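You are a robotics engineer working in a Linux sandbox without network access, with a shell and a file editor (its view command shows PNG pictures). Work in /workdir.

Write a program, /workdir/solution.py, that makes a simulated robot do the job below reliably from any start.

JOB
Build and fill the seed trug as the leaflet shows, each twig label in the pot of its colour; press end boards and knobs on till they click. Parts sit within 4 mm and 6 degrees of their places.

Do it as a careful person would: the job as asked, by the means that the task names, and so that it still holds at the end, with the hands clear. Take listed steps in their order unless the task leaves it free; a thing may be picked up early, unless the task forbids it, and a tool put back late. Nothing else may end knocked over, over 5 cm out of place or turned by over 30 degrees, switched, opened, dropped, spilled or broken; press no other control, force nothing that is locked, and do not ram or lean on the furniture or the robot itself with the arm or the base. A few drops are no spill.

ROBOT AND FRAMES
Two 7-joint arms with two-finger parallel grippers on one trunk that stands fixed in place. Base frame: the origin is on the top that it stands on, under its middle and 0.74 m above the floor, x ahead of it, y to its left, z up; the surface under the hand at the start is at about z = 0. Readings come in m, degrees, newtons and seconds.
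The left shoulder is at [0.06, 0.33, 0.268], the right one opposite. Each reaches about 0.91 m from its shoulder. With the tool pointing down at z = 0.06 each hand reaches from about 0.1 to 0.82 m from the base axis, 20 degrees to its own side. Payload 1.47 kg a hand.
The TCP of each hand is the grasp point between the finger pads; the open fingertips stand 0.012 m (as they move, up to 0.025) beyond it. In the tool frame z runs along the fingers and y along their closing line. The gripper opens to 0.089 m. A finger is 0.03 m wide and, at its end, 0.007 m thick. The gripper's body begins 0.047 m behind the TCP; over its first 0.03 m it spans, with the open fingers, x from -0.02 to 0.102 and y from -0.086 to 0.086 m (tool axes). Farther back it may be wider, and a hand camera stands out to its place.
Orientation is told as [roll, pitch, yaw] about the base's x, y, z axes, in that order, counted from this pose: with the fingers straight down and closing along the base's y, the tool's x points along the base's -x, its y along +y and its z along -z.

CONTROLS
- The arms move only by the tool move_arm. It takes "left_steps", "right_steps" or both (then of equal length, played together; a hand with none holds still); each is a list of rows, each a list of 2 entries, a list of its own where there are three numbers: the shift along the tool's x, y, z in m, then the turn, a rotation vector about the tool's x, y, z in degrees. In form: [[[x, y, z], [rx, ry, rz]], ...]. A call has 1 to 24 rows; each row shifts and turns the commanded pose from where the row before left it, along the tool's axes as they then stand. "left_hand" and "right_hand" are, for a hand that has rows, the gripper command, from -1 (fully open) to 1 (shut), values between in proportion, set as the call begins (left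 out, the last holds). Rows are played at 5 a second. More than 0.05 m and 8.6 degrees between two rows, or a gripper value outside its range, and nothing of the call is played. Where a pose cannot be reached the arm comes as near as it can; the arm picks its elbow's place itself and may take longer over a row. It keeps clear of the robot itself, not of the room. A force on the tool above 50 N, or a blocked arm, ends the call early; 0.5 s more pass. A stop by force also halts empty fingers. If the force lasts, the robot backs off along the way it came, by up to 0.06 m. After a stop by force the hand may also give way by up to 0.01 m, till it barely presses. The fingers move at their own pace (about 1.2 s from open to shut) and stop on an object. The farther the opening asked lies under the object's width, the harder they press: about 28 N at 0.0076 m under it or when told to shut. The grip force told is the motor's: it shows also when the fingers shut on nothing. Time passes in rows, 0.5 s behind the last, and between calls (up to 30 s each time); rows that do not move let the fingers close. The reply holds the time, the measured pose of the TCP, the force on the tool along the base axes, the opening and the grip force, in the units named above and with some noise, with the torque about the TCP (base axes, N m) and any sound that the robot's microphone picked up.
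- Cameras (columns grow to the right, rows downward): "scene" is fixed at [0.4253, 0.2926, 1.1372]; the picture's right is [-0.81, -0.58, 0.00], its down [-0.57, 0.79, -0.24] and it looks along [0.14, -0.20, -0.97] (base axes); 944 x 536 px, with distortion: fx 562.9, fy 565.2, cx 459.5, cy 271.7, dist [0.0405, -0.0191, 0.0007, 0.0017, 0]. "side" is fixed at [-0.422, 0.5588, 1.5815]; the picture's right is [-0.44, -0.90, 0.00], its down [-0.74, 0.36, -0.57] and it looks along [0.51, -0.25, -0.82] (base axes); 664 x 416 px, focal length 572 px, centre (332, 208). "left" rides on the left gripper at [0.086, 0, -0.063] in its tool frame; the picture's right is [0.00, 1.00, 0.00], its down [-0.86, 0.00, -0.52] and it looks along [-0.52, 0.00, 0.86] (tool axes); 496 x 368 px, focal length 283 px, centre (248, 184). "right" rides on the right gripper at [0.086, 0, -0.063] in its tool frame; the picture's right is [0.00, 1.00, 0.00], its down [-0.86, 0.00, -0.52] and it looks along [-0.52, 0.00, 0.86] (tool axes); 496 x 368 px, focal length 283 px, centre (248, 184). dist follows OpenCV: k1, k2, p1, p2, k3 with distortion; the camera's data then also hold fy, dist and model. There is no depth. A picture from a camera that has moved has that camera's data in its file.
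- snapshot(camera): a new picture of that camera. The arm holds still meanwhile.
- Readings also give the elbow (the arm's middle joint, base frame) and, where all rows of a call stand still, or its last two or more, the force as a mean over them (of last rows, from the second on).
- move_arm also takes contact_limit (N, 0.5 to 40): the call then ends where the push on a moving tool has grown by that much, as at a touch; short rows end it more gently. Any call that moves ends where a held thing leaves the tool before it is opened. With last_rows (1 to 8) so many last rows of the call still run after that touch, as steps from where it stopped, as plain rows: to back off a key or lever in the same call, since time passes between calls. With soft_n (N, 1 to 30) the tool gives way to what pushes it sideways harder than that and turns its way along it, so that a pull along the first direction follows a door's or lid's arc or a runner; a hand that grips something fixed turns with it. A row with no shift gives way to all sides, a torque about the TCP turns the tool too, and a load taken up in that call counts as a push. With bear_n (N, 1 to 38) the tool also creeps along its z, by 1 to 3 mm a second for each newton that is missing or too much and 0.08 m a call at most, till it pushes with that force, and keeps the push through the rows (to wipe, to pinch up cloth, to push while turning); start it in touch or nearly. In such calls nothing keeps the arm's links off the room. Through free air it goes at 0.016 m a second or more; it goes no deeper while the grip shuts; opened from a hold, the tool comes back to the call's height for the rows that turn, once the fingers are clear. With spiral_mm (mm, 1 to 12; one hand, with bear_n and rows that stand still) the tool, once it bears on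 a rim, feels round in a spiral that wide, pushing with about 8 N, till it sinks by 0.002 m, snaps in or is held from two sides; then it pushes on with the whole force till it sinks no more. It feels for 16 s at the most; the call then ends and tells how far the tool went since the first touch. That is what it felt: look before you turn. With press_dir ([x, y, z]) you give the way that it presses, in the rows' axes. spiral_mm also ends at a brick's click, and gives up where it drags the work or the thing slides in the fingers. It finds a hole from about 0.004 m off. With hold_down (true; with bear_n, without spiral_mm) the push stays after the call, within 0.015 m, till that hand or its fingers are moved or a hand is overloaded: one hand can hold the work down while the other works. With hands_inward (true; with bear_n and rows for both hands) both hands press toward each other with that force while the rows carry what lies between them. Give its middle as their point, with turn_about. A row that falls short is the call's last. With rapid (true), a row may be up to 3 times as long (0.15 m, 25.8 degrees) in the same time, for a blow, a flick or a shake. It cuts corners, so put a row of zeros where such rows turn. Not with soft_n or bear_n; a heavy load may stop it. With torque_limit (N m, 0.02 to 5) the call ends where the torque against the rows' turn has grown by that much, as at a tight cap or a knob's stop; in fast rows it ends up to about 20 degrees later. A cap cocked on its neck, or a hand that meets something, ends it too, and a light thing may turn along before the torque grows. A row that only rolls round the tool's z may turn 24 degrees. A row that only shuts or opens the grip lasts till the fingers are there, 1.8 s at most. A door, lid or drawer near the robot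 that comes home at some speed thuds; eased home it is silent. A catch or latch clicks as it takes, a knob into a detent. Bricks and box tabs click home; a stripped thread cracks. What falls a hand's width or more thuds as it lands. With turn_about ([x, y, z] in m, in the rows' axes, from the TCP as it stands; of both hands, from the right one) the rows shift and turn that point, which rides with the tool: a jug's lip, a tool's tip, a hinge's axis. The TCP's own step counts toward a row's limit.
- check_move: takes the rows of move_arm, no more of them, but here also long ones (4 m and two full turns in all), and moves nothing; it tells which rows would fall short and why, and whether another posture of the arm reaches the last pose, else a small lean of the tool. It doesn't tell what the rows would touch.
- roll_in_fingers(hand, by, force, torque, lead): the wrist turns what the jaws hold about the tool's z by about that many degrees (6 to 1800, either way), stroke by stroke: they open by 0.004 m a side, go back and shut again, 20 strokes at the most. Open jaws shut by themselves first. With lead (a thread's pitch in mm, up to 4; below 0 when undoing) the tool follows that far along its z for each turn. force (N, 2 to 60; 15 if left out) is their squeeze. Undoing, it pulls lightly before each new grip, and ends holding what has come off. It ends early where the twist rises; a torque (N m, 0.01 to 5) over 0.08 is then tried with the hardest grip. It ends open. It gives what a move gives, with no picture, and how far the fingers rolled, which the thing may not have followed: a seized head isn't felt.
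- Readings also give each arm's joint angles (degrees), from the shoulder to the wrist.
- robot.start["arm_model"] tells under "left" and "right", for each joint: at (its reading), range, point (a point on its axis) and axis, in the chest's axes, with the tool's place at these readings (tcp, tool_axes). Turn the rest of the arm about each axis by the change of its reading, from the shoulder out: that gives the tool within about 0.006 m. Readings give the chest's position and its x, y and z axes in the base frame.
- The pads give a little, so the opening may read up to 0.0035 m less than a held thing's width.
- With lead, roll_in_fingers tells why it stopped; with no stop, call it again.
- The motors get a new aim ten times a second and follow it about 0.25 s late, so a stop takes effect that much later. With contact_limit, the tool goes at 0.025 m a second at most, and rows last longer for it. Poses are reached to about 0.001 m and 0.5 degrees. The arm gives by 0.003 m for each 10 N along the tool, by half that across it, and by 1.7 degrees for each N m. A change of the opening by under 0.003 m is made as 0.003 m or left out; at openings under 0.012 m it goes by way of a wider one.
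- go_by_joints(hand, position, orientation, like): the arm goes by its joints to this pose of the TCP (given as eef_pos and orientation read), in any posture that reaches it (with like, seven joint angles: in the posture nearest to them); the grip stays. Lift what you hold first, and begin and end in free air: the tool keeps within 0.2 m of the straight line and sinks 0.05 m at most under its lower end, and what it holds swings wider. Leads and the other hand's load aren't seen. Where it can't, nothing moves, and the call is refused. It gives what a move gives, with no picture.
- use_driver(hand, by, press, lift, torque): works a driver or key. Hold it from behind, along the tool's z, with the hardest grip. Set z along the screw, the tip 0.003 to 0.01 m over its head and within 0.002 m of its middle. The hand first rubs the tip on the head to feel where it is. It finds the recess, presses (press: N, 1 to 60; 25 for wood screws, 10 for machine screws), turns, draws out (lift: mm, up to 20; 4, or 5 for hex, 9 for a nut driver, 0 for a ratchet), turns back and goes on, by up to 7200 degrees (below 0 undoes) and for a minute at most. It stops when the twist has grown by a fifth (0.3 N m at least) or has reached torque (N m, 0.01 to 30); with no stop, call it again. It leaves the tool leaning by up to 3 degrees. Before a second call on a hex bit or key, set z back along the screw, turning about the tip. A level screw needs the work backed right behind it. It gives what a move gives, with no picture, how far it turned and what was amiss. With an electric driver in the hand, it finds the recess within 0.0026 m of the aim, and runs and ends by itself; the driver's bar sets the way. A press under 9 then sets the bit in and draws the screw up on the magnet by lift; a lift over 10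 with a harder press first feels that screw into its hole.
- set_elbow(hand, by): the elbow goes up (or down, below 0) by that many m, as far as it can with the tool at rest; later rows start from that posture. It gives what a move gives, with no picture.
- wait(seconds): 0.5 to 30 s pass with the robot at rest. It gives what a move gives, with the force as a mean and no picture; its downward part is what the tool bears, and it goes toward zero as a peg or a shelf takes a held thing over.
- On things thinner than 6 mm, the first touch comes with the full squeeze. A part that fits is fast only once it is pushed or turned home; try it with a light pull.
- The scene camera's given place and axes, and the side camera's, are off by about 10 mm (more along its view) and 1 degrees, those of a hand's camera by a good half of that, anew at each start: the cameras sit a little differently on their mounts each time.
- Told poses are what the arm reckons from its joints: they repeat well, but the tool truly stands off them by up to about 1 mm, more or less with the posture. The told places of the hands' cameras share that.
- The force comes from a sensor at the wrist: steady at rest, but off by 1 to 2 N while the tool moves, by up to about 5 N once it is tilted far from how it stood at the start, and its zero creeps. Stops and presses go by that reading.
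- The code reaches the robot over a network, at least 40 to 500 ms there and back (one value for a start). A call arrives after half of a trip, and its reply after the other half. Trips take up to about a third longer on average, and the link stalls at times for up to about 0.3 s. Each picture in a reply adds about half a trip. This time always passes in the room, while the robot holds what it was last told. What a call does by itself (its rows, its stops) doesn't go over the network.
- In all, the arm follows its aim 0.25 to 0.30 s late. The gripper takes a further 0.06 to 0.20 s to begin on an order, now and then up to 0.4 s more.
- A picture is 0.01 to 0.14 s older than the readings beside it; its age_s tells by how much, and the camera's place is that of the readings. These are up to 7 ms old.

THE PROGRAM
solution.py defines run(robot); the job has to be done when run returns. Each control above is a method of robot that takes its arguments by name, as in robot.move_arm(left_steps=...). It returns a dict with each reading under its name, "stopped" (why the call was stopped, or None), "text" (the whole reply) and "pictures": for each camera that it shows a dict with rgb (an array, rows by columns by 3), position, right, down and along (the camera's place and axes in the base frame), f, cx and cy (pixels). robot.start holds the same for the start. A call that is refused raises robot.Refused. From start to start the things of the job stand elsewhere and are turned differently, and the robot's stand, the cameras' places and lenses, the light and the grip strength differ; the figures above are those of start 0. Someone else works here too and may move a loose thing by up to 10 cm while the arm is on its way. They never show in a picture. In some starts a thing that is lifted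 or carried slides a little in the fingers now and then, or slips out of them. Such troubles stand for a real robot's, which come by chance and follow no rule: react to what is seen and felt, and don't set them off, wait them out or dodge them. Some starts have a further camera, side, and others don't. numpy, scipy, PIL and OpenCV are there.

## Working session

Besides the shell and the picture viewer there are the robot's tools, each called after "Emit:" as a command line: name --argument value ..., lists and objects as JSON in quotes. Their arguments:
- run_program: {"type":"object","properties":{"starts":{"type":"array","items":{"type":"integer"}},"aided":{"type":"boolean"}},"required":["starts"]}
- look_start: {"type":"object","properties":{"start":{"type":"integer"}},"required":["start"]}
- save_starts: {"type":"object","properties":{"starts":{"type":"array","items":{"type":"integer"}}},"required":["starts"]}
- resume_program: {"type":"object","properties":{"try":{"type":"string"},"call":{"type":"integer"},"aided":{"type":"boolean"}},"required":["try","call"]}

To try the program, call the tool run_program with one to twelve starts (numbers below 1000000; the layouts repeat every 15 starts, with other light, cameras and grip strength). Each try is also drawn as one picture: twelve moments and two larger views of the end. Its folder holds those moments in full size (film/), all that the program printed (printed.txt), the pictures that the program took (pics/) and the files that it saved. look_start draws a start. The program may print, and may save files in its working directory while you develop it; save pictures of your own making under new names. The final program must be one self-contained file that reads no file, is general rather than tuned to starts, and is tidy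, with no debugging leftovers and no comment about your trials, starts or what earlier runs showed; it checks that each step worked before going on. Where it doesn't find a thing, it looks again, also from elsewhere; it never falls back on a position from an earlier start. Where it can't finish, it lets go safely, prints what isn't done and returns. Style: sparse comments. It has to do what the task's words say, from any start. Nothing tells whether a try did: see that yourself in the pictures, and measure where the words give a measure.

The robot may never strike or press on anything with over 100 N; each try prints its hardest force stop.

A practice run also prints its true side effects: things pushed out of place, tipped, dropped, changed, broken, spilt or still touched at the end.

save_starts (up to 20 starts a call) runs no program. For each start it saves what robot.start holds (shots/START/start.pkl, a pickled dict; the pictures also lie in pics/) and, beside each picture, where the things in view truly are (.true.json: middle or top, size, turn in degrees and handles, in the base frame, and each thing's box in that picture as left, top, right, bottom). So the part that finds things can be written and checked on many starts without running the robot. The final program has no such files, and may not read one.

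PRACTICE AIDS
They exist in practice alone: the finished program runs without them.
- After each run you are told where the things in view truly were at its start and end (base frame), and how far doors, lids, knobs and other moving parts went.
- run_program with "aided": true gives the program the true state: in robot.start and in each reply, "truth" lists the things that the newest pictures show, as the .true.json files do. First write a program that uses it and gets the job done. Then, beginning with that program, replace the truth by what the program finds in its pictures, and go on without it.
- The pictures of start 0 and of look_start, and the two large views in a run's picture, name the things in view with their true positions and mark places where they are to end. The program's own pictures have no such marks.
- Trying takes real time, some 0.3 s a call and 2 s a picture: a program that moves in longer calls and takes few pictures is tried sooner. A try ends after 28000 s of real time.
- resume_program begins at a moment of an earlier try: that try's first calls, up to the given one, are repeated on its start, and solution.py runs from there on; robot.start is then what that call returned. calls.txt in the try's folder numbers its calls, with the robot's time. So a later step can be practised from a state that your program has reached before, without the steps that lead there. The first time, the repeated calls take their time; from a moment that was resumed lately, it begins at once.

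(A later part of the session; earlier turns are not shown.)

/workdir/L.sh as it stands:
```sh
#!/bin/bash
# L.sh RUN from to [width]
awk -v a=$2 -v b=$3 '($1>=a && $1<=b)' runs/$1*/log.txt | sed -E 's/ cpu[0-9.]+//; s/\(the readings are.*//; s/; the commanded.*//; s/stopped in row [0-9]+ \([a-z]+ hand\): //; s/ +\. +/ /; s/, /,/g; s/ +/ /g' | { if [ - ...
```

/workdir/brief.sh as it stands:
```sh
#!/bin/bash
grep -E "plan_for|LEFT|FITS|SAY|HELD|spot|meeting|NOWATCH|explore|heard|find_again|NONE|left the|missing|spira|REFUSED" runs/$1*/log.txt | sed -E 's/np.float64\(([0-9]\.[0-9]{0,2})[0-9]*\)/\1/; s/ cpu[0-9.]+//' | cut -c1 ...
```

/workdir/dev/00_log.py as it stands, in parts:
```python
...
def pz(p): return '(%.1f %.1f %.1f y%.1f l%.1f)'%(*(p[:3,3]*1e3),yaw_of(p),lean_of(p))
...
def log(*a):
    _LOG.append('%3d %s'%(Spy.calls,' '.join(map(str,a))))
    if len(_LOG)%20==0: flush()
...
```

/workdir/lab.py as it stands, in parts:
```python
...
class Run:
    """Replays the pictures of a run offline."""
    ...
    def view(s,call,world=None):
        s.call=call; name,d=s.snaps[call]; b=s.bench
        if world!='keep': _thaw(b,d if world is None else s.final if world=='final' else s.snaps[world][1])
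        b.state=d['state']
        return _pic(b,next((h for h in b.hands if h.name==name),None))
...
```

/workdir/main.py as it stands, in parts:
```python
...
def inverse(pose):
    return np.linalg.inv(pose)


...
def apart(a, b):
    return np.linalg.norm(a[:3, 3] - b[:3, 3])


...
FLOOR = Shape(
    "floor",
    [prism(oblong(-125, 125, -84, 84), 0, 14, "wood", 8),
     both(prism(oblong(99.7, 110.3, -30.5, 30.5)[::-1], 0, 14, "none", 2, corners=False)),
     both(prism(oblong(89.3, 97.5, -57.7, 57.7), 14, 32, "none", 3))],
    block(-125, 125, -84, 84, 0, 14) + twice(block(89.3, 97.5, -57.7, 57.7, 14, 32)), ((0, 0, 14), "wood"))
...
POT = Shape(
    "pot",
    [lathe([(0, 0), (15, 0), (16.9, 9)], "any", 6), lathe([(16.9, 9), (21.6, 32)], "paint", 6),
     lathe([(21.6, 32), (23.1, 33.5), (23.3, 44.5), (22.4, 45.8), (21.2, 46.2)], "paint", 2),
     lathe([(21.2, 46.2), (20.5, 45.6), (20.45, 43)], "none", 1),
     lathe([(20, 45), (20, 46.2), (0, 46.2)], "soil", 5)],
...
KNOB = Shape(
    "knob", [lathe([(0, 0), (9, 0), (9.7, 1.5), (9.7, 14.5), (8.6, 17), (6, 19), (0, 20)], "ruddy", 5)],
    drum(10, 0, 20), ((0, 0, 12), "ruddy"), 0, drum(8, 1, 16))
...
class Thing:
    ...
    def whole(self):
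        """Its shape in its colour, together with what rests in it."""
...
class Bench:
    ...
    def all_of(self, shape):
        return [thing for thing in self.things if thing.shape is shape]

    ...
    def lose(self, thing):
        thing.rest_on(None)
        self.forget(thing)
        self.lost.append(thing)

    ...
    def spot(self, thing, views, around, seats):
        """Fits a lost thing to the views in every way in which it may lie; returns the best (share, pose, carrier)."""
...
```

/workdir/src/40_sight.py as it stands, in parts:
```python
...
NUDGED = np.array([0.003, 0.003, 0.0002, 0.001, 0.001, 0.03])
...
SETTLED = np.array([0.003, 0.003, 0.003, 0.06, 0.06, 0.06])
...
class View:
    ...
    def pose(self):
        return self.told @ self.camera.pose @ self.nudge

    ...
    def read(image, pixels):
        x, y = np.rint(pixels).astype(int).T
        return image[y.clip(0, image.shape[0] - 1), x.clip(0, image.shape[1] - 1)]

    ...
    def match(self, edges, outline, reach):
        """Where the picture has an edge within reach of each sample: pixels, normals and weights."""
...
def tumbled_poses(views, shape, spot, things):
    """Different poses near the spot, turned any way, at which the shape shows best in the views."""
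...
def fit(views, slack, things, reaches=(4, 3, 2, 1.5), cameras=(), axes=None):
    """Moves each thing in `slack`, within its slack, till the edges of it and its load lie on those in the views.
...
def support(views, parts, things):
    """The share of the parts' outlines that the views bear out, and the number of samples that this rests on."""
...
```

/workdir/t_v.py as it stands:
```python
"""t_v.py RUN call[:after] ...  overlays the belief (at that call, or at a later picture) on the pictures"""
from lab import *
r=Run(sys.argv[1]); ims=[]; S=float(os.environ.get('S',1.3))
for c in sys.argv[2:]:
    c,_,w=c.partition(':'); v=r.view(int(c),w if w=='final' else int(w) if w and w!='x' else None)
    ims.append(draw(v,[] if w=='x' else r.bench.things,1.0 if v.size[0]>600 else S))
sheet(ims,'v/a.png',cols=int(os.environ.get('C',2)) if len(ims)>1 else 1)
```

```bash
cd /workdir && cat > t_chk.py <<'E'
"""support at the checks after putting"""
from lab import *
import re,collections
res=collections.defaultdict(list)
for name in sys.argv[1:]:
    r=Run(name); L=open(r.dir+'/log.txt').read().split('\n'); armed=False; pics=[]
    for l in L:
        if 'insert LEFT' in l: armed=True; pics=[]
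        m=re.match(r' *(\d+) PIC (\w+)',l)
        if m: pics.append(int(m[1]))
        m=re.match(r' *(\d+) FITS (.*) True',l)
        if m and armed:
            armed=False; nm=m[2]
            if nm not in os.environ.get('W','knob').split(','): continue
            views=[r.view(c) for c in pics]; b=r.bench
            h=[t for t in b.things if str(t)==nm and t.carrier and t.carrier.shape in (FLOOR,POT)]
            t=min(h,key=lambda t:min(apart(t.pose,k.pose) for k in b.hands if k.opening<.08)) if len(h)>1 and any(k.opening<.08 for k in b.hands) else h[-1]
            fit(views,{t:SETTLED,t.carrier:NUDGED},b.things,(6,4,2.5,1.5))
            s=support(views,[t],b.things); res[nm].append((round(s[0],2),s[1],len(pics),name[4:]+':'+m[1]))
for k,v in res.items(): sys.stdout.write(f'{k} {len(v)} {np.percentile([x[0] for x in v],[0,10,25,50,90]).round(2)} {[(float(a),b,c,d) for a,b,c,d in sorted(v)[:8]]}\n')
E
python3 t_chk.py $(ls -d runs/03[689]_start* | grep -v 036_start8[46] | grep -v 038_start87 | cut -d/ -f2)
python3 - <<'E'
from lab import *
r=Run('039_start116'); views=[r.view(c) for c in (652,653,654)]; b=r.bench
t=min(b.all_of(KNOB),key=lambda t:t.pose[1,3]); fl=t.carrier; seat=inverse(fl.pose)@t.pose; around=t.pose[:3,3]*[1,1,0]; b.lose(t)
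for V in (views[:2],views):
    s,p,c=b.spot(t,V,around,[(fl,seat)]); sys.stdout.write(f'{s:.2f} {pz(p)} {c}\n')
    for p in tumbled_poses(V,t.whole(),around,b.things): sys.stdout.write('   '+pz(p)+'\n')
E
sed -n 301,318p src/40_sight.py
```

```text
0.47 (406.1 -213.0 138.2 y-14.2 l1.0) floor
   (577.4 -244.7 4.4 y-128.5 l51.7)
   (585.9 -229.3 11.9 y-3.0 l113.5)
   (576.7 -231.2 8.1 y97.4 l47.9)
   (575.8 -243.0 6.5 y145.9 l52.9)
   (578.1 -244.9 5.4 y14.2 l49.7)
   (582.4 -229.9 12.6 y51.8 l106.0)
   (586.0 -228.3 5.9 y76.3 l57.6)
   (566.7 -229.5 16.5 y96.8 l47.6)
0.48 (406.1 -213.1 138.2 y-14.2 l1.0) floor
   (288.1 -10.2 3.6 y157.6 l39.9)
   (288.1 -15.2 6.7 y-52.7 l43.4)
   (288.1 -10.7 3.8 y21.4 l32.6)
   (295.7 -10.6 6.2 y112.5 l34.8)
   (291.9 -20.1 9.4 y135.0 l45.1)
   (296.9 0.5 6.6 y117.6 l65.0)
   (301.0 -7.9 10.5 y-7.9 l60.2)
   (301.4 -9.0 9.8 y75.7 l48.9)

    cloud = spot + CHANCE.uniform((-0.17, -0.17, 0), (0.17, 0.17, 0.12), (200000, 3))
    anchors = np.concatenate([CHANCE.choice(np.flatnonzero(surfaces == surface), 30000 // len(maps)) for surface in maps])
    poses = twist(np.c_[0 * points[anchors], Rotation.random(len(anchors), CHANCE).as_rotvec()])
    for surface in maps:
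        own = surfaces[anchors] == surface
        poses[own, :3, 3] = favourites(cloud[np.argsort(misfit(surface, cloud))[:int(2e5 * sizes.max() ** 2)]], own.sum())
    poses[:, :3, 3] -= np.einsum("nij,nj->ni", poses[:, :3, :3], points[anchors])
    poses = best(poses, 200, 0.01, False)
    for k, step in enumerate(np.geomspace(0.02, 0.001, 14)):
        noise = CHANCE.normal(size=(3000, 6)) * np.r_[1, 1, 1, 1 / sizes] * step * CHANCE.random((3000, 1))
        varied = [favourites(poses, 3000) @ twist(noise), *poses[:20, None] @ flips]
        poses = best(np.concatenate([poses, *varied]), 200 - 12 * k, 0.006, k > 3)
    return best(poses, 8, 0.009, True) @ shift(*-middle)


def solids(things, but=None):
    return join([thing.solid().grown(MM) for thing in things if thing is not but])Traceback (most recent call last):
  File "/workdir/t_chk.py", line 17, in <module>
    t=min(h,key=lambda t:min(apart(t.pose,k.pose) for k in b.hands if k.opening<.08)) if len(h)>1 and any(k.opening<.08 for k in b.hands) else h[-1]
                                                                                                                                               ~^^^^
IndexError: list index out of range
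```

```bash
cd /workdir && sed -i 's/^            t=min(h,key/            if not h: continue\n            t=min(h,key/' t_chk.py && python3 t_chk.py $(ls -d runs/03[689]_start* | grep -v 036_start8[46] | grep -v 038_start87 | cut -d/ -f2); sed -n 236,272p src/40_sight.py; sed -n 318,381p src/40_sight.py
```

```text
knob 50 [0.38 0.9  0.94 0.98 1.  ] [(0.38, 94, 3, 'start116:654'), (0.77, 60, 2, 'start97:588'), (0.78, 65, 2, 'start82:599'), (0.85, 48, 2, 'start75:593'), (0.86, 56, 2, 'start89:616'), (0.9, 48, 2, 'start90:628'), (0.92, 49, 2, 'start96:585'), (0.92, 53, 2, 'start89:652')]
        weights = ramp(strength[rows, best], 0.04, 0.25) * peaks[rows, best]
        return pixels + normals * found[:, None], normals, weights


def outline_scores(masks, shape, poses, samples):
    """How well the shape's outline shows at each pose, in the free parts of the views."""
    parts = np.array_split(poses, len(poses) * samples // 100000 + 1)
    found, count = np.sum([np.hstack([view.outline(shape, part, mask, samples) for part in parts])
                           for view, mask in masks.items()], 0)
    return found / (count + 1)


def best_pose(masks, shape, turned, shifts, spread):
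    """The pose, near one of the turned poses after one of the shifts, at which the outline shows best, and how well."""
    if not len(turned) or not len(shifts):
        return None, 0.0

    def scores(some, samples):
        return outline_scores(masks, shape, some, samples)

    def best(some, samples, keep):
        return some[np.argsort(-scores(some, samples))[:keep]]

    def moved(poses, by):
        poses[..., :3, 3] += by
        return poses

    total = (shape.edges["surface"] > 0).sum()
    samples = min(total, max(24, total // 12, 1500000 // len(turned) // len(shifts)))
    rough = np.array([scores(moved(np.tile(pose, (len(shifts), 1, 1)), shifts), samples) for pose in turned])
    i, j = np.unravel_index(np.argsort(-rough, None)[:4000], rough.shape)
    poses = best(moved(turned[i], shifts[j]), min(total, max(300, total // 3)), 60)
    for scale, keep in ((1.0, 20), (0.6, 8), (0.3, 1)):
        poses = best(np.concatenate([poses, spread(np.repeat(poses, 400 // len(poses), 0), scale)]), total, keep)
    return poses[0], scores(poses, total)[0]


    return join([thing.solid().grown(MM) for thing in things if thing is not but])


def leverage(frame, points, pulls):
    pulls = pulls @ frame[:3, :3]
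    return np.c_[pulls, np.cross(apply(inverse(frame), points), pulls)]


def fit(views, slack, things, reaches=(4, 3, 2, 1.5), cameras=(), axes=None):
    """Moves each thing in `slack`, within its slack, till the edges of it and its load lie on those in the views.

    The listed cameras are set right on their mounts as well. The slack counts along the base's axes, or in the
    frames in `axes`. Returns the standard deviations that remain for each thing.
    """
    unknowns = [*slack, *cameras, *views]
    place = {unknown: slice(6 * k, 6 * k + 6) for k, unknown in enumerate(unknowns)}
    stiffness = np.concatenate([*slack.values(), *[MOUNTING] * len(cameras), *[POSTURE] * len(views)]) ** -2.0
    moved = np.concatenate([np.zeros(6 * len(slack)), *[untwist(camera.pose) for camera in cameras],
                            *[untwist(view.nudge) for view in views]])

    def frame_of(thing):
        return (axes or {}).get(thing, shift(*apply(thing.pose, thing.shape.heart)))

    owners = {part: thing for thing in sorted(slack, key=lambda t: -len(t.with_load())) for part in thing.with_load()}
    for reach in reaches:
        matches = []
        for part, owner in owners.items():
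            others = solids(things, part)
            for view in views:
                edges, outline = view.visible_edges(part, others)
                use = outline | (reach < 5)
                if use.sum() > 2:
                    found = view.match(edges[use], outline[use], reach)
                    matches.append((view, part, owner, apply(inverse(part.pose), edges["point"][use]), *found))
        for _ in range(4):
            normal, pull = np.diag(stiffness), -stiffness * moved
            for view, part, owner, local, pixels, normals, weights in matches:
                points = apply(part.pose, local)
                here, seen = view.project(points), apply(inverse(view.pose), points)
                misses = ((pixels - here) * normals).sum(1)
                pulls = np.c_[normals * view.lens[0, 0], -((here - view.lens[:2, 2]) * normals).sum(1)] / seen[:, 2:]
                pulls = pulls @ view.pose[:3, :3].T
                rows = {owner: leverage(frame_of(owner), points, pulls), view: -leverage(view.pose, points, pulls)}
                if view.camera in cameras:
                    rows[view.camera] = rows[view]
                weights = weights / (1 + (misses / (0.3 * reach)) ** 2) ** 2 / 0.7 ** 2
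                index = np.r_[tuple(place[unknown] for unknown in rows)]
                jacobian = np.hstack(list(rows.values()))
                normal[np.ix_(index, index)] += jacobian.T * weights @ jacobian
                pull[index] += jacobian.T @ (weights * misses)
            step = np.linalg.solve(normal, pull)
            moved += step
            poses = {part: frame_of(owner) @ twist(step[place[owner]]) @ inverse(frame_of(owner)) @ part.pose
                     for part, owner in owners.items()}
            for part, pose in poses.items():
                part.pose = pose
            for camera in cameras:
                camera.pose = camera.pose @ twist(step[place[camera]])
            for view in views:
                view.nudge = view.nudge @ twist(step[place[view]])
    deviations = np.sqrt(np.diag(np.linalg.inv(normal)))
    return {thing: deviations[place[thing]] for thing in slack}
```

```bash
cd /workdir && ./brief.sh 039_start92 170 | grep -vE "HELD|insert LEFT" | tail -75; cat runs/039_start92/printed.txt | head -20
```

```text
731 spot handle n2 0.44 (719.6 27.8 11.1 y180.0 l83.9) None
733 spot handle n3 0.42 (719.4 15.4 13.8 y179.9 l95.7) None
738 spot handle n4 0.40 (722.8 14.3 11.1 y-179.9 l90.0) None
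744 spot handle n5 0.37 (722.8 14.6 11.2 y179.9 l90.0) None
747 spot handle n6 0.34 (719.0 14.0 13.0 y179.9 l86.9) None
759 spot handle n2 0.60 (769.6 -100.6 11.0 y-0.1 l90.0) None
762 spot handle n3 0.31 (660.3 -116.0 11.0 y-89.6 l90.0) None
766 spot handle n4 0.40 (769.5 -101.7 13.2 y-0.1 l101.3) None
769 spot handle n5 0.39 (705.5 -102.7 11.2 y-0.0 l90.0) None
771 spot handle n6 0.39 (694.7 -113.6 11.3 y179.8 l90.0) None
789 spot handle n2 0.64 (855.3 377.7 10.9 y179.9 l90.0) None
792 spot handle n3 0.55 (969.0 390.1 -0.3 y179.9 l0.0) None
795 spot handle n4 0.57 (959.9 388.2 11.0 y-0.1 l90.0) None
799 spot handle n5 0.55 (980.3 387.7 11.0 y-0.1 l90.0) None
801 spot handle n6 0.52 (989.9 387.8 11.1 y-0.0 l90.0) None
803 spot handle n7 0.52 (982.7 387.7 11.1 y-0.0 l90.0) None
809 spot handle n2 0.66 (703.9 -113.9 11.0 y-180.0 l90.0) None
815 spot handle n3 0.54 (708.3 -113.4 11.0 y180.0 l90.0) None
818 spot handle n4 0.41 (715.7 -114.1 12.5 y-0.0 l89.0) None
821 spot handle n5 0.48 (769.6 -101.6 11.2 y-0.1 l90.0) None
824 spot handle n6 0.37 (719.2 -113.8 12.4 y-0.1 l87.0) None
830 find_again label holder False (217.9 42.8 -0.0 y168.7 l0.1)
830 spot handle n2 0.61 (523.6 391.7 11.1 y-0.2 l90.0) None
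832 spot handle n3 0.51 (584.2 384.8 8.3 y179.7 l140.5) None
837 spot handle n4 0.51 (658.8 384.8 8.9 y179.8 l140.6) None
839 spot handle n5 0.51 (604.5 389.8 11.1 y-0.1 l90.0) None
841 spot handle n6 0.49 (673.9 384.9 9.2 y179.8 l140.5) None
843 spot handle n7 0.53 (693.1 384.9 9.2 y-0.1 l141.0) None
850 spot handle n2 0.59 (793.4 388.7 11.1 y-0.2 l90.0) None
853 spot handle n3 0.48 (824.5 387.7 11.7 y179.9 l81.5) None
856 spot handle n4 0.51 (927.2 389.8 -0.3 y-0.0 l0.0) None
861 spot handle n5 0.48 (925.3 388.5 -0.3 y179.9 l0.0) None
863 spot handle n6 0.41 (916.3 384.7 0.2 y179.8 l0.0) None
866 spot handle n7 0.47 (780.5 391.3 -2.5 y179.9 l22.8) None
874 spot handle n2 0.63 (391.4 391.5 10.9 y-0.1 l90.0) None
877 spot handle n3 0.49 (383.4 391.1 7.6 y-0.1 l70.7) None
879 spot handle n4 0.48 (277.8 385.4 8.2 y-0.1 l142.6) None
882 spot handle n5 0.47 (345.5 383.9 11.0 y-0.1 l140.4) None
884 find_again label holder False (217.9 42.8 -0.0 y168.7 l0.1)
884 spot handle n6 0.42 (353.2 390.4 -0.4 y-0.1 l0.0) None
889 spot handle n7 0.49 (335.5 392.2 0.5 y-0.1 l40.7) None
898 spot handle n2 0.47 (721.0 -99.4 -0.1 y-0.1 l0.0) None
901 spot handle n3 0.44 (719.8 -102.0 13.9 y180.0 l98.1) None
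904 spot handle n4 0.45 (707.5 -99.4 11.5 y180.0 l75.9) None
911 spot handle n5 0.39 (718.3 -114.2 12.2 y180.0 l82.8) None
916 spot handle n6 0.42 (720.2 -113.3 11.2 y180.0 l90.0) None
921 spot handle n7 0.39 (770.0 -99.7 -0.4 y-0.1 l0.0) None
924 find_again leaflet False (473.6 -308.2 0.1 y179.7 l0.1)
931 spot handle n2 0.48 (783.3 -413.6 3.3 y179.9 l175.0) None
932 spot handle n3 0.40 (805.6 -415.9 8.7 y-0.0 l171.6) None
939 find_again leaflet False (473.6 -308.2 0.1 y179.7 l0.1)
939 spot handle n4 0.41 (805.7 -414.1 8.6 y179.9 l179.8) None
943 spot handle n5 0.48 (805.6 -414.7 7.9 y-0.1 l179.8) None
946 spot handle n6 0.53 (930.1 -416.4 -0.6 y0.1 l0.0) None
948 spot handle n7 0.43 (899.7 -413.8 11.0 y180.0 l90.0) None
951 find_again leaflet False (473.6 -308.2 0.1 y179.7 l0.1)
951 find_again label holder False (217.9 42.8 -0.0 y168.7 l0.1)
959 spot handle n2 0.62 (879.6 -401.2 10.9 y-0.1 l90.0) None
962 spot handle n3 0.40 (985.3 -413.5 -0.3 y-0.2 l0.0) None
964 spot handle n4 0.63 (919.1 -402.4 10.9 y-0.0 l90.0) None
968 spot handle n5 0.59 (965.9 -401.6 10.8 y-0.1 l90.0) None
968 plan_for NONE
973 spot handle n2 0.63 (985.2 -402.8 10.8 y-0.0 l90.0) None
976 spot handle n3 0.46 (978.1 -404.1 10.9 y-0.1 l90.0) None
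977 spot handle n4 0.43 (978.4 -398.6 11.1 y-0.0 l90.0) None
980 spot handle n5 0.42 (952.0 -411.6 -0.3 y-0.0 l0.0) None
982 spot handle n6 0.62 (941.3 -403.0 10.4 y-0.0 l90.0) None
984 spot handle n7 0.68 (940.7 -403.8 10.2 y0.0 l90.0) None
984 plan_for NONE
988 spot handle n2 0.62 (944.7 -403.5 10.8 y0.1 l90.0) None
992 spot handle n3 0.58 (971.5 -405.8 10.9 y-0.0 l90.0) None
992 plan_for NONE
998 spot handle n2 0.64 (976.0 -402.1 10.9 y-0.0 l90.0) None
1001 spot handle n3 0.72 (949.1 -415.7 10.8 y180.0 l90.0) None
1001 plan_for NONE
knob: the knob is no longer over its place
purple pot: the purple pot slipped out of the left hand
handle: the handle does not sit right
handle: no way to take the handle
handle: no way to take the handle
handle: no way to take the handle
handle: no way to take the handle
Stopped: gave up on the handle.
Not done: handle, knob, knob.
TRUE board x0, slat x2 1.3/0, plate x1 1.0/0, b pot x6 2.4/0, label x6 3.4/6, andle x0, knob x0
real 2419 s cpu 1086 s
```

```bash
cd /workdir && N=$(grep "plan_for handle" runs/039_start92/log.txt | head -1 | awk '{print $1}'); ./L.sh 039_start92 $N $((N+75)) 200 | grep -vE "go_b" | head -60
```

```text
619 PIC right
619 FITS green label True [1.0 0.2 0.6 | -1.0 -3.2 0.0]
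619 plan_for handle right tilt 30 cost 1.8 (834.2 -156.4 -0.0 y173.3 l0.0) 
620 move r 1 right=0.054 t1222 [414.1,53.8,196.8] F [0.6,-0.2,-0.6] w42.0 
624 PIC right
625 move r 11 conta=4 t1231 [823.6,-155.3,47.2] F [0.7,-0.4,-0.6] w42.0 
626 PIC right
627 move r 10 conta=3 t1234 [823.3,-155.4,31.1] F [0.7,-0.2,-0.8] w42.0 
628 move r 1 right=1 t1235 [823.3,-155.5,31.1] F [0.4,-0.3,-0.7] w22.1 
629 move r 9 t1238 [824.0,-155.6,80.9] F [0.2,-0.3,-0.8] w22.1 
630 PIC right
630 HELD handle slide [-1.3 -0.1 2.4 | -0.0 0.1 0.0] sup [[0.41,27.0]]
634 PIC left
635 PIC right
635 HELD handle slide [0.6 0.5 -1.5 | 0.0 -0.0 -0.0] sup [[0.51,75.0],[0.62,26.0]] carrier [-0.3 0.1 -0.1 | -0.0 0.0 0.0] [[0.7,616.0],[0.78,314.0]]
636 move r 11 conta=6 t1248 [476.6,23.2,183.4] F [0.5,-0.1,-1.4] w22.1 
637 PIC left
638 PIC right
638 HELD handle slide [0.1 0.5 -1.1 | 0.0 -0.1 -0.0] sup [[0.55,75.0],[0.5,26.0]] carrier [-0.1 0.0 -0.0 | -0.0 0.0 0.0] [[0.72,619.0],[0.79,313.0]]
639 move r 5 conta=6 t1252 [478.2,24.5,184.3] F [0.4,0.1,-0.9] w22.1 
640 move r 19 conta=5 t1256 [477.3,23.7,154.3] F [0.6,0.1,1.1] w22.1 
640 insert LEFT [-1.3 0.1 1.3 | 0.2 -0.0 -0.4]
641 move r 1 right=0.3 t1257 [477.9,24.6,154.0] F [0.9,0.1,-0.3] w30.7 
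642 move r 9 t1260 [477.4,23.6,209.8] F [0.6,-0.2,-1.1] w30.7 
643 PIC left
644 PIC right
649 PIC left
650 PIC left
652 PIC left
657 PIC left
657 spot handle n2 0.24 (574.7 -79.1 73.4 y169.7 l71.9) None
658 move r 1 right=-1 t1292 [224.9,-698.2,276.4] F [0.7,-0.4,-0.8] w88.8 
662 PIC right
662 spot handle n3 0.25 (564.2 -83.9 67.7 y-9.5 l72.6) None
667 PIC left
667 find_again label holder False (217.9 42.8 -0.0 y168.7 l0.1)
667 spot handle n4 0.33 (430.1 3.5 66.0 y43.3 l73.6) None
669 PIC right
671 PIC right
673 PIC right
676 PIC left
676 spot handle n2 0.45 (719.1 11.8 10.1 y179.7 l70.2) None
683 PIC left
683 spot handle n3 0.38 (716.8 12.5 10.2 y179.7 l71.3) None
687 PIC right
687 spot handle n4 0.32 (721.3 12.8 10.0 y180.0 l69.4) None
689 PIC right
689 spot handle n5 0.31 (718.8 12.9 10.7 y179.6 l72.9) None
692 PIC left
694 PIC left
```

```bash
cd /workdir && C=3 S=1.0 python3 t_v.py 039_start92 637 638 643 644 649:x 650:x 652:x 657:x 662:x; ./L.sh 039_start92 642 668 170 | grep go_b
```

```text
645 go_b r 0 t1263 [477.7,23.6,450.5] F [0.5,-0.3,-0.7] w30.7 miss3 
646 go_b r 0 t1265 [528.7,-445.7,352.1] F [0.2,-0.3,-0.5] w30.7 miss6 
647 go_b r 0 t1268 [225.2,-698.0,276.4] F [0.5,0.0,-0.8] w30.7 miss3 
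648 go_b l 0 t1270 [487.2,89.5,232.7] F [1.6,1.1,-0.9] w88.8 miss4 
651 go_b l 0 t1275 [433.2,36.7,188.8] F [0.8,1.1,-0.1] w88.8 miss6 
653 go_b l 0 t1277 [433.2,36.8,229.0] F [0.8,1.1,-0.3] w88.8 miss0 
654 go_b l 0 t1279 [338.4,14.1,183.2] F [-0.1,1.1,0.5] w88.8 miss5 
655 go_b l 0 t1281 [292.0,-30.2,232.2] F [-0.1,1.9,0.9] w88.8 miss23 
656 go_b l 0 t1282 [292.7,-29.7,142.3] F [-0.2,1.7,1.4] w88.8 miss2 
659 go_b r 0 t1295 [500.3,-458.0,341.2] F [0.4,-0.3,-0.7] w88.8 miss4 
660 go_b r 0 t1298 [487.7,-59.1,418.8] F [0.5,-0.2,-0.4] w88.8 miss24 
661 go_b r 0 t1300 [487.2,-57.2,179.0] F [0.2,0.1,-0.5] w88.8 miss2 
663 go_b l 0 t1311 [292.4,-29.9,232.3] F [0.2,2.2,0.7] w88.8 miss1 
664 go_b l 0 t1313 [326.6,94.5,158.1] F [-0.6,0.0,0.2] w88.8 miss18 
665 go_b l 0 t1315 [487.3,141.2,243.1] F [1.3,1.2,-1.0] w88.8 miss2 
666 go_b l 0 t1316 [487.8,140.8,152.8] F [1.3,1.3,-0.9] w88.8 miss1 
668 go_b r 0 t1327 [335.8,-24.2,228.6] F [0.8,-0.1,-0.7] w88.8 miss2 
```

View /workdir/v/a.png

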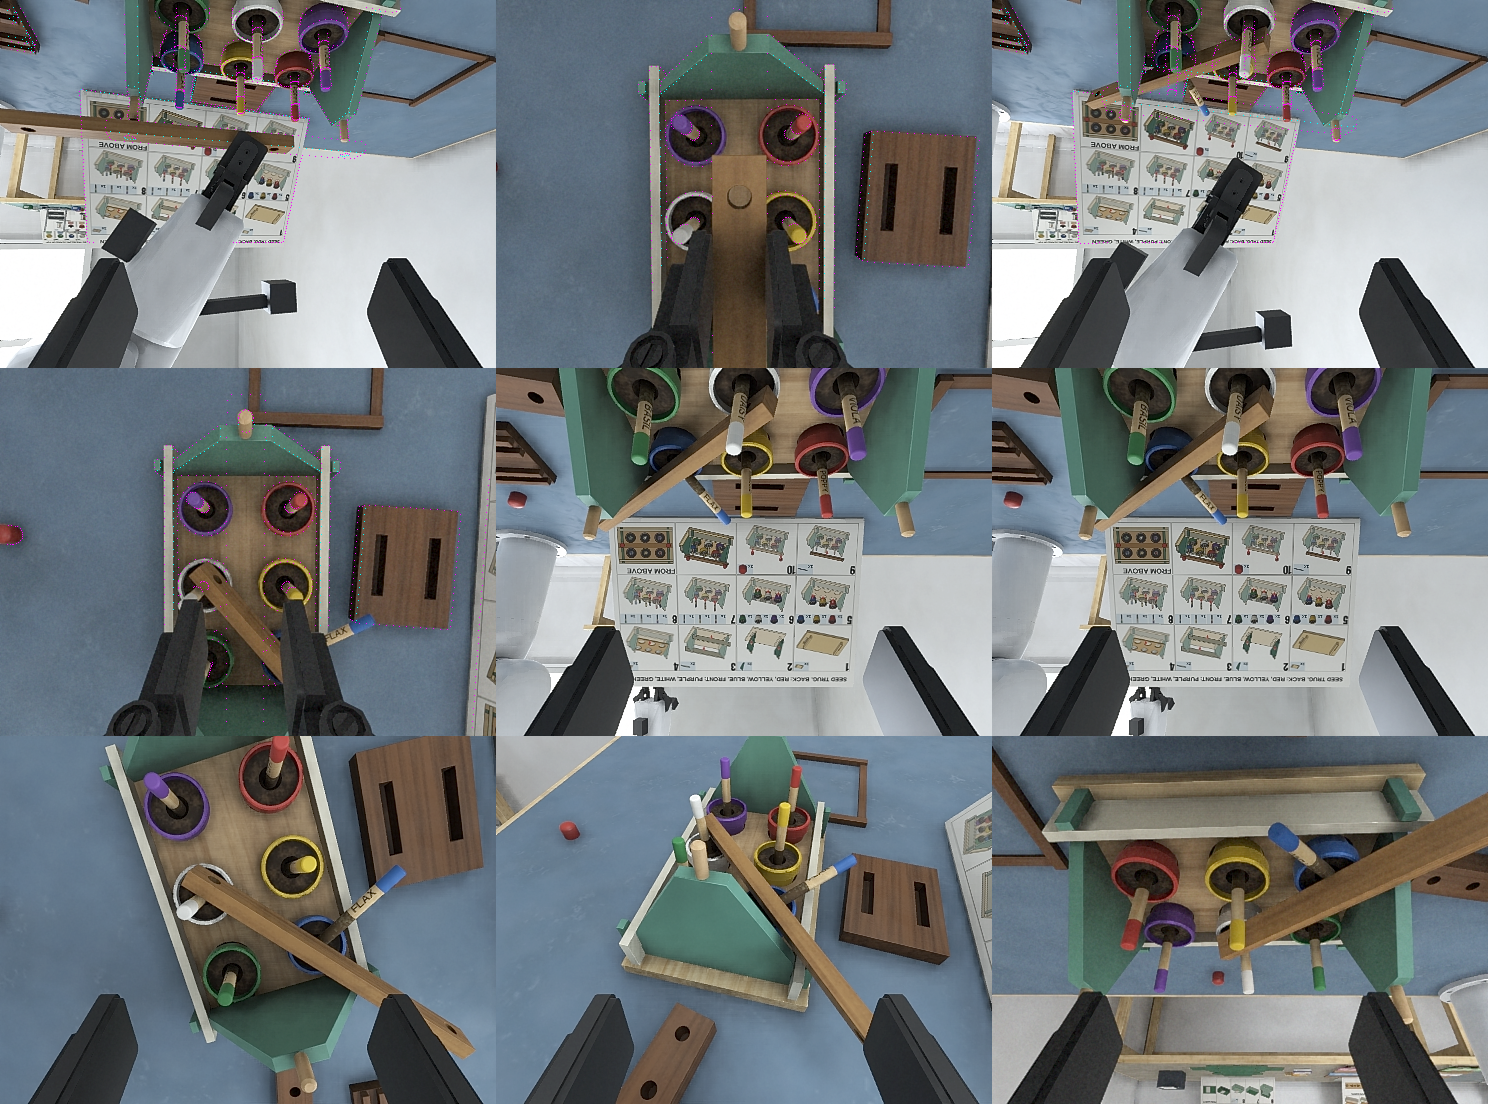

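```bash
cd /workdir && C=3 S=0.8 python3 t_v.py 039_start92 624 626 630; grep -n "^HANDLE = " -A5 src/30_shapes.py; sed -n 128,212p src/40_sight.py
```

```text
142:HANDLE = Shape(
143-    "handle", [prism(oblong(-122, 122, -11, 11), 0, 12, "wood", 7), both(hole(105, 0, 4.6, 0, 12, "none", 2, 12))],
144-    block(-122, 122, -11, 11, 0, 12), ((0, 0, 8), "wood"))
145-
146-POT = Shape(
147-    "pot",
            shown.append(self.surfaces[edges["surface"][sample], y, x] / 255)
            free = free * mask[y, x]
        found = np.bincount(pose, free * shown[0] * (1 - 0.8 * shown[1]), len(poses))
        return found, np.bincount(pose, 0.35 + 0.65 * free, len(poses))

    def find(self, shape, rest, covered, around=None, within=0.14):
        """Where the shape shows best, resting on the table as `rest` does, and how well."""
        mask = self.free_of(self.body + covered)
        step = 0.006 if shape.name == LEAFLET.name else 0.004
        spots = grid(*TABLE, step) if around is None else grid(*np.add.outer(around[:2], (-within, within)), step)
        heart = apply(rest, shape.heart)
        hearts = spots + heart * UP
        pixels = self.project(hearts)
        standing = lean_of(rest) < 1
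        shows = self.read(self.surfaces[shape.heart_surface if standing else SURFACES.index("any")], pixels) > 70
        spots = spots[self.frames(hearts) & shows & (self.read(mask, pixels) > 0)]
        centred = shift(-heart[0], -heart[1]) @ rest
        turn_step = np.degrees(1.7 * step / max(shape.radius, 0 if standing else 0.045))
        yaws = np.arange(0, (shape.repeat if standing else 360) or 1, turn_step)
        turned = np.array([turn("z", yaw) @ centred for yaw in yaws])
        if shape.name == LEAFLET.name and len(spots):
            turned = turned[turned[:, :3, :3] @ LEAFLET_FACE[:3, 2] @ unit(self.eye - np.median(spots, 0)) > 0.5]

        def spread(some, scale):
            turns = CHANCE.normal(size=(len(some), 1)) * np.radians(turn_step) * scale * 0.6 * (len(yaws) > 1)
            some[:, :3, :3] = Rotation.from_rotvec(turns * UP).as_matrix() @ some[:, :3, :3]
            some[:, :2, 3] += CHANCE.normal(size=(len(some), 2)) * step * scale * 0.6
            return some

        return best_pose({self: mask}, shape, turned, spots, spread)

    def misfits(self, surface, things):
        """For each pixel, how much it speaks against a part that is not among the things having this surface there."""
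        like = [SURFACES.index(name) for name in LOOKALIKES.get(SURFACES[surface], ())] + [surface]
        alike = [thing for thing in things if np.isin(thing.edges()["surface"], like).any()]
        on_table = 1 - self.free_of(TABLE_TOP)
        unknown, bare = (self.free_of(self.body + join(thing.boxes().grown(2 * MM) for thing in some)) & on_table
                         for some in (alike, things))
        shows = cv2.morphologyEx((self.surfaces[surface] > 128) & unknown, cv2.MORPH_OPEN, np.ones((3, 3)))
        return np.minimum(np.sqrt(cv2.distanceTransform(1 - shows, cv2.DIST_L2, 3) / 30), np.where(bare, 1.0, 0.4))

    def visible_edges(self, thing, others):
        """The thing's edge samples that show in this view, and which of them lie on its outline."""
        edges = placed(thing.edges(), thing.pose)
        sight = unit(self.eye - edges["point"])
        facing = np.einsum("nij,nj->ni", edges["faces"], sight) > 0
        outline = facing[:, 0] != facing[:, 1]
        keep = (outline | (facing[:, 0] & edges["sharp"])) & self.frames(edges["point"], 6)
        keep &= (abs((sight * edges["along"]).sum(1)) < 0.95) & (edges["surface"] != SURFACES.index("soil"))
        edges, outline, sight = edges[keep], outline[keep], sight[keep]
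        lifted = edges["point"] + 0.3 * MM * edges["out"] + MM * sight
        keep = ~(thing.solid() + others + self.body).hide(self.eye, lifted)
        return edges[keep], outline[keep]

    def tint(self, thing, others):
        """The colour of the thing's paint as (weight, red, blue), if it shows."""
        points = apply(thing.pose, PAINTED[thing.shape])
        points = points[self.frames(points)]
        points = points[~(others + self.body).hide(self.eye, points)]
        if len(points) < len(PAINTED[thing.shape]) / 3:
            return []
        r, g, b = self.read(self.logs, self.project(points)).T
        return [(len(points) / np.linalg.norm(points[0] - self.eye) ** 4, np.median(r - g), np.median(b - g))]

    def hollowness(self, pose, others):
        """How much darker than its rim the middle of a knob's underside shows; 0 if that cannot be seen."""
        rings = apply(pose, [[apply(turn("z", yaw), (r, 0, 0)) for yaw in range(0, 360, 30)] for r in (0.002, 0.007)])
        if (unit(self.eye - pose[:3, 3]) @ pose[:3, 2] > -0.4 or not self.frames(rings).all()
                or (others + self.body).hide(self.eye, rings[0]).any()):
            return 0.0
        middle, rim = (np.median(self.read(self.logs[..., 0], self.project(ring))) for ring in rings)
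        return rim - middle - 0.3

    def grain(self, pose, others):
        """Samples of how much browner the floor shows on the streaks of its grain than straight across from them."""
        pairs = [apply(pose, STREAKS * [1, side, 1]) for side in (1, -1)]
        shows = np.all([self.frames(points) & ~(others + self.body).hide(self.eye, points) for points in pairs], 0)
        on, opposite = (self.read(self.logs, self.project(points)) @ [1, 0, -1] for points in pairs)
        return (on - opposite)[shows]

    def bare_table(self):
        """Spots on the table, and how far round each of them it shows bare."""
        spots = grid(*TABLE, 0.005)
        bare = (self.read(self.surfaces[SURFACES.index("any")], self.project(spots)) < 60) & self.frames(spots)
        bare = np.pad(bare.reshape(len(np.unique(spots[:, 1])), -1).astype(np.uint8), 1)
```

```bash
cd /workdir && wc -l src/*.py && cat build.sh && ls
```

```text
   196 src/10_geometry.py
   128 src/20_arm.py
   246 src/30_shapes.py
   397 src/40_sight.py
   400 src/50_hand.py
   395 src/60_bench.py
   178 src/70_grips.py
   520 src/80_job.py
  2460 total
#!/bin/bash
cd /workdir; cat src/*.py > main.py; cat main.py $@ > solution.py; python3 -m py_compile solution.py
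L.sh
__pycache__
brief.sh
build.sh
cache
dev
e.py
e2.py
ed.py
fitlib.py
lab.py
layouts.py
m_col.py
m_end.py
m_end2.py
m_fix.py
m_floor.py
m_link.py
m_link2.py
m_link3.py
m_link4.py
m_rest.py
main.py
mkresume.py
pics
runs
shots
sims.sh
solution.py
src
src_old1
src_old2
src_old3
src_old4
src_old5
start0
t_b.py
t_b2.py
t_c.py
t_cal.py
t_chk.py
t_col.py
t_dbg.py
t_drag.py
t_e.py
t_far.py
t_find.py
t_fl.py
t_fl2.py
t_gr.py
t_gr2.py
t_gr3.py
t_h.py
t_hx.py
t_k.py
t_k2.py
t_k3.py
t_k4.py
t_kn.py
t_l.py
t_l2.py
t_l3.py
t_leaf.py
t_map.py
t_n.py
t_near.py
t_o.py
t_o2.py
t_plan.py
t_r.py
t_rand.py
t_rt.py
t_s.py
t_shape.py
t_sim.py
t_slide.py
t_surf.py
t_u.py
t_u2.py
t_u3.py
t_v.py
t_w.py
t_x.py
t_x2.py
t_x3.py
t_y.py
t_z.py
t_zoom.py
tools.py
tr.py
v
worlds
x_base.py
```

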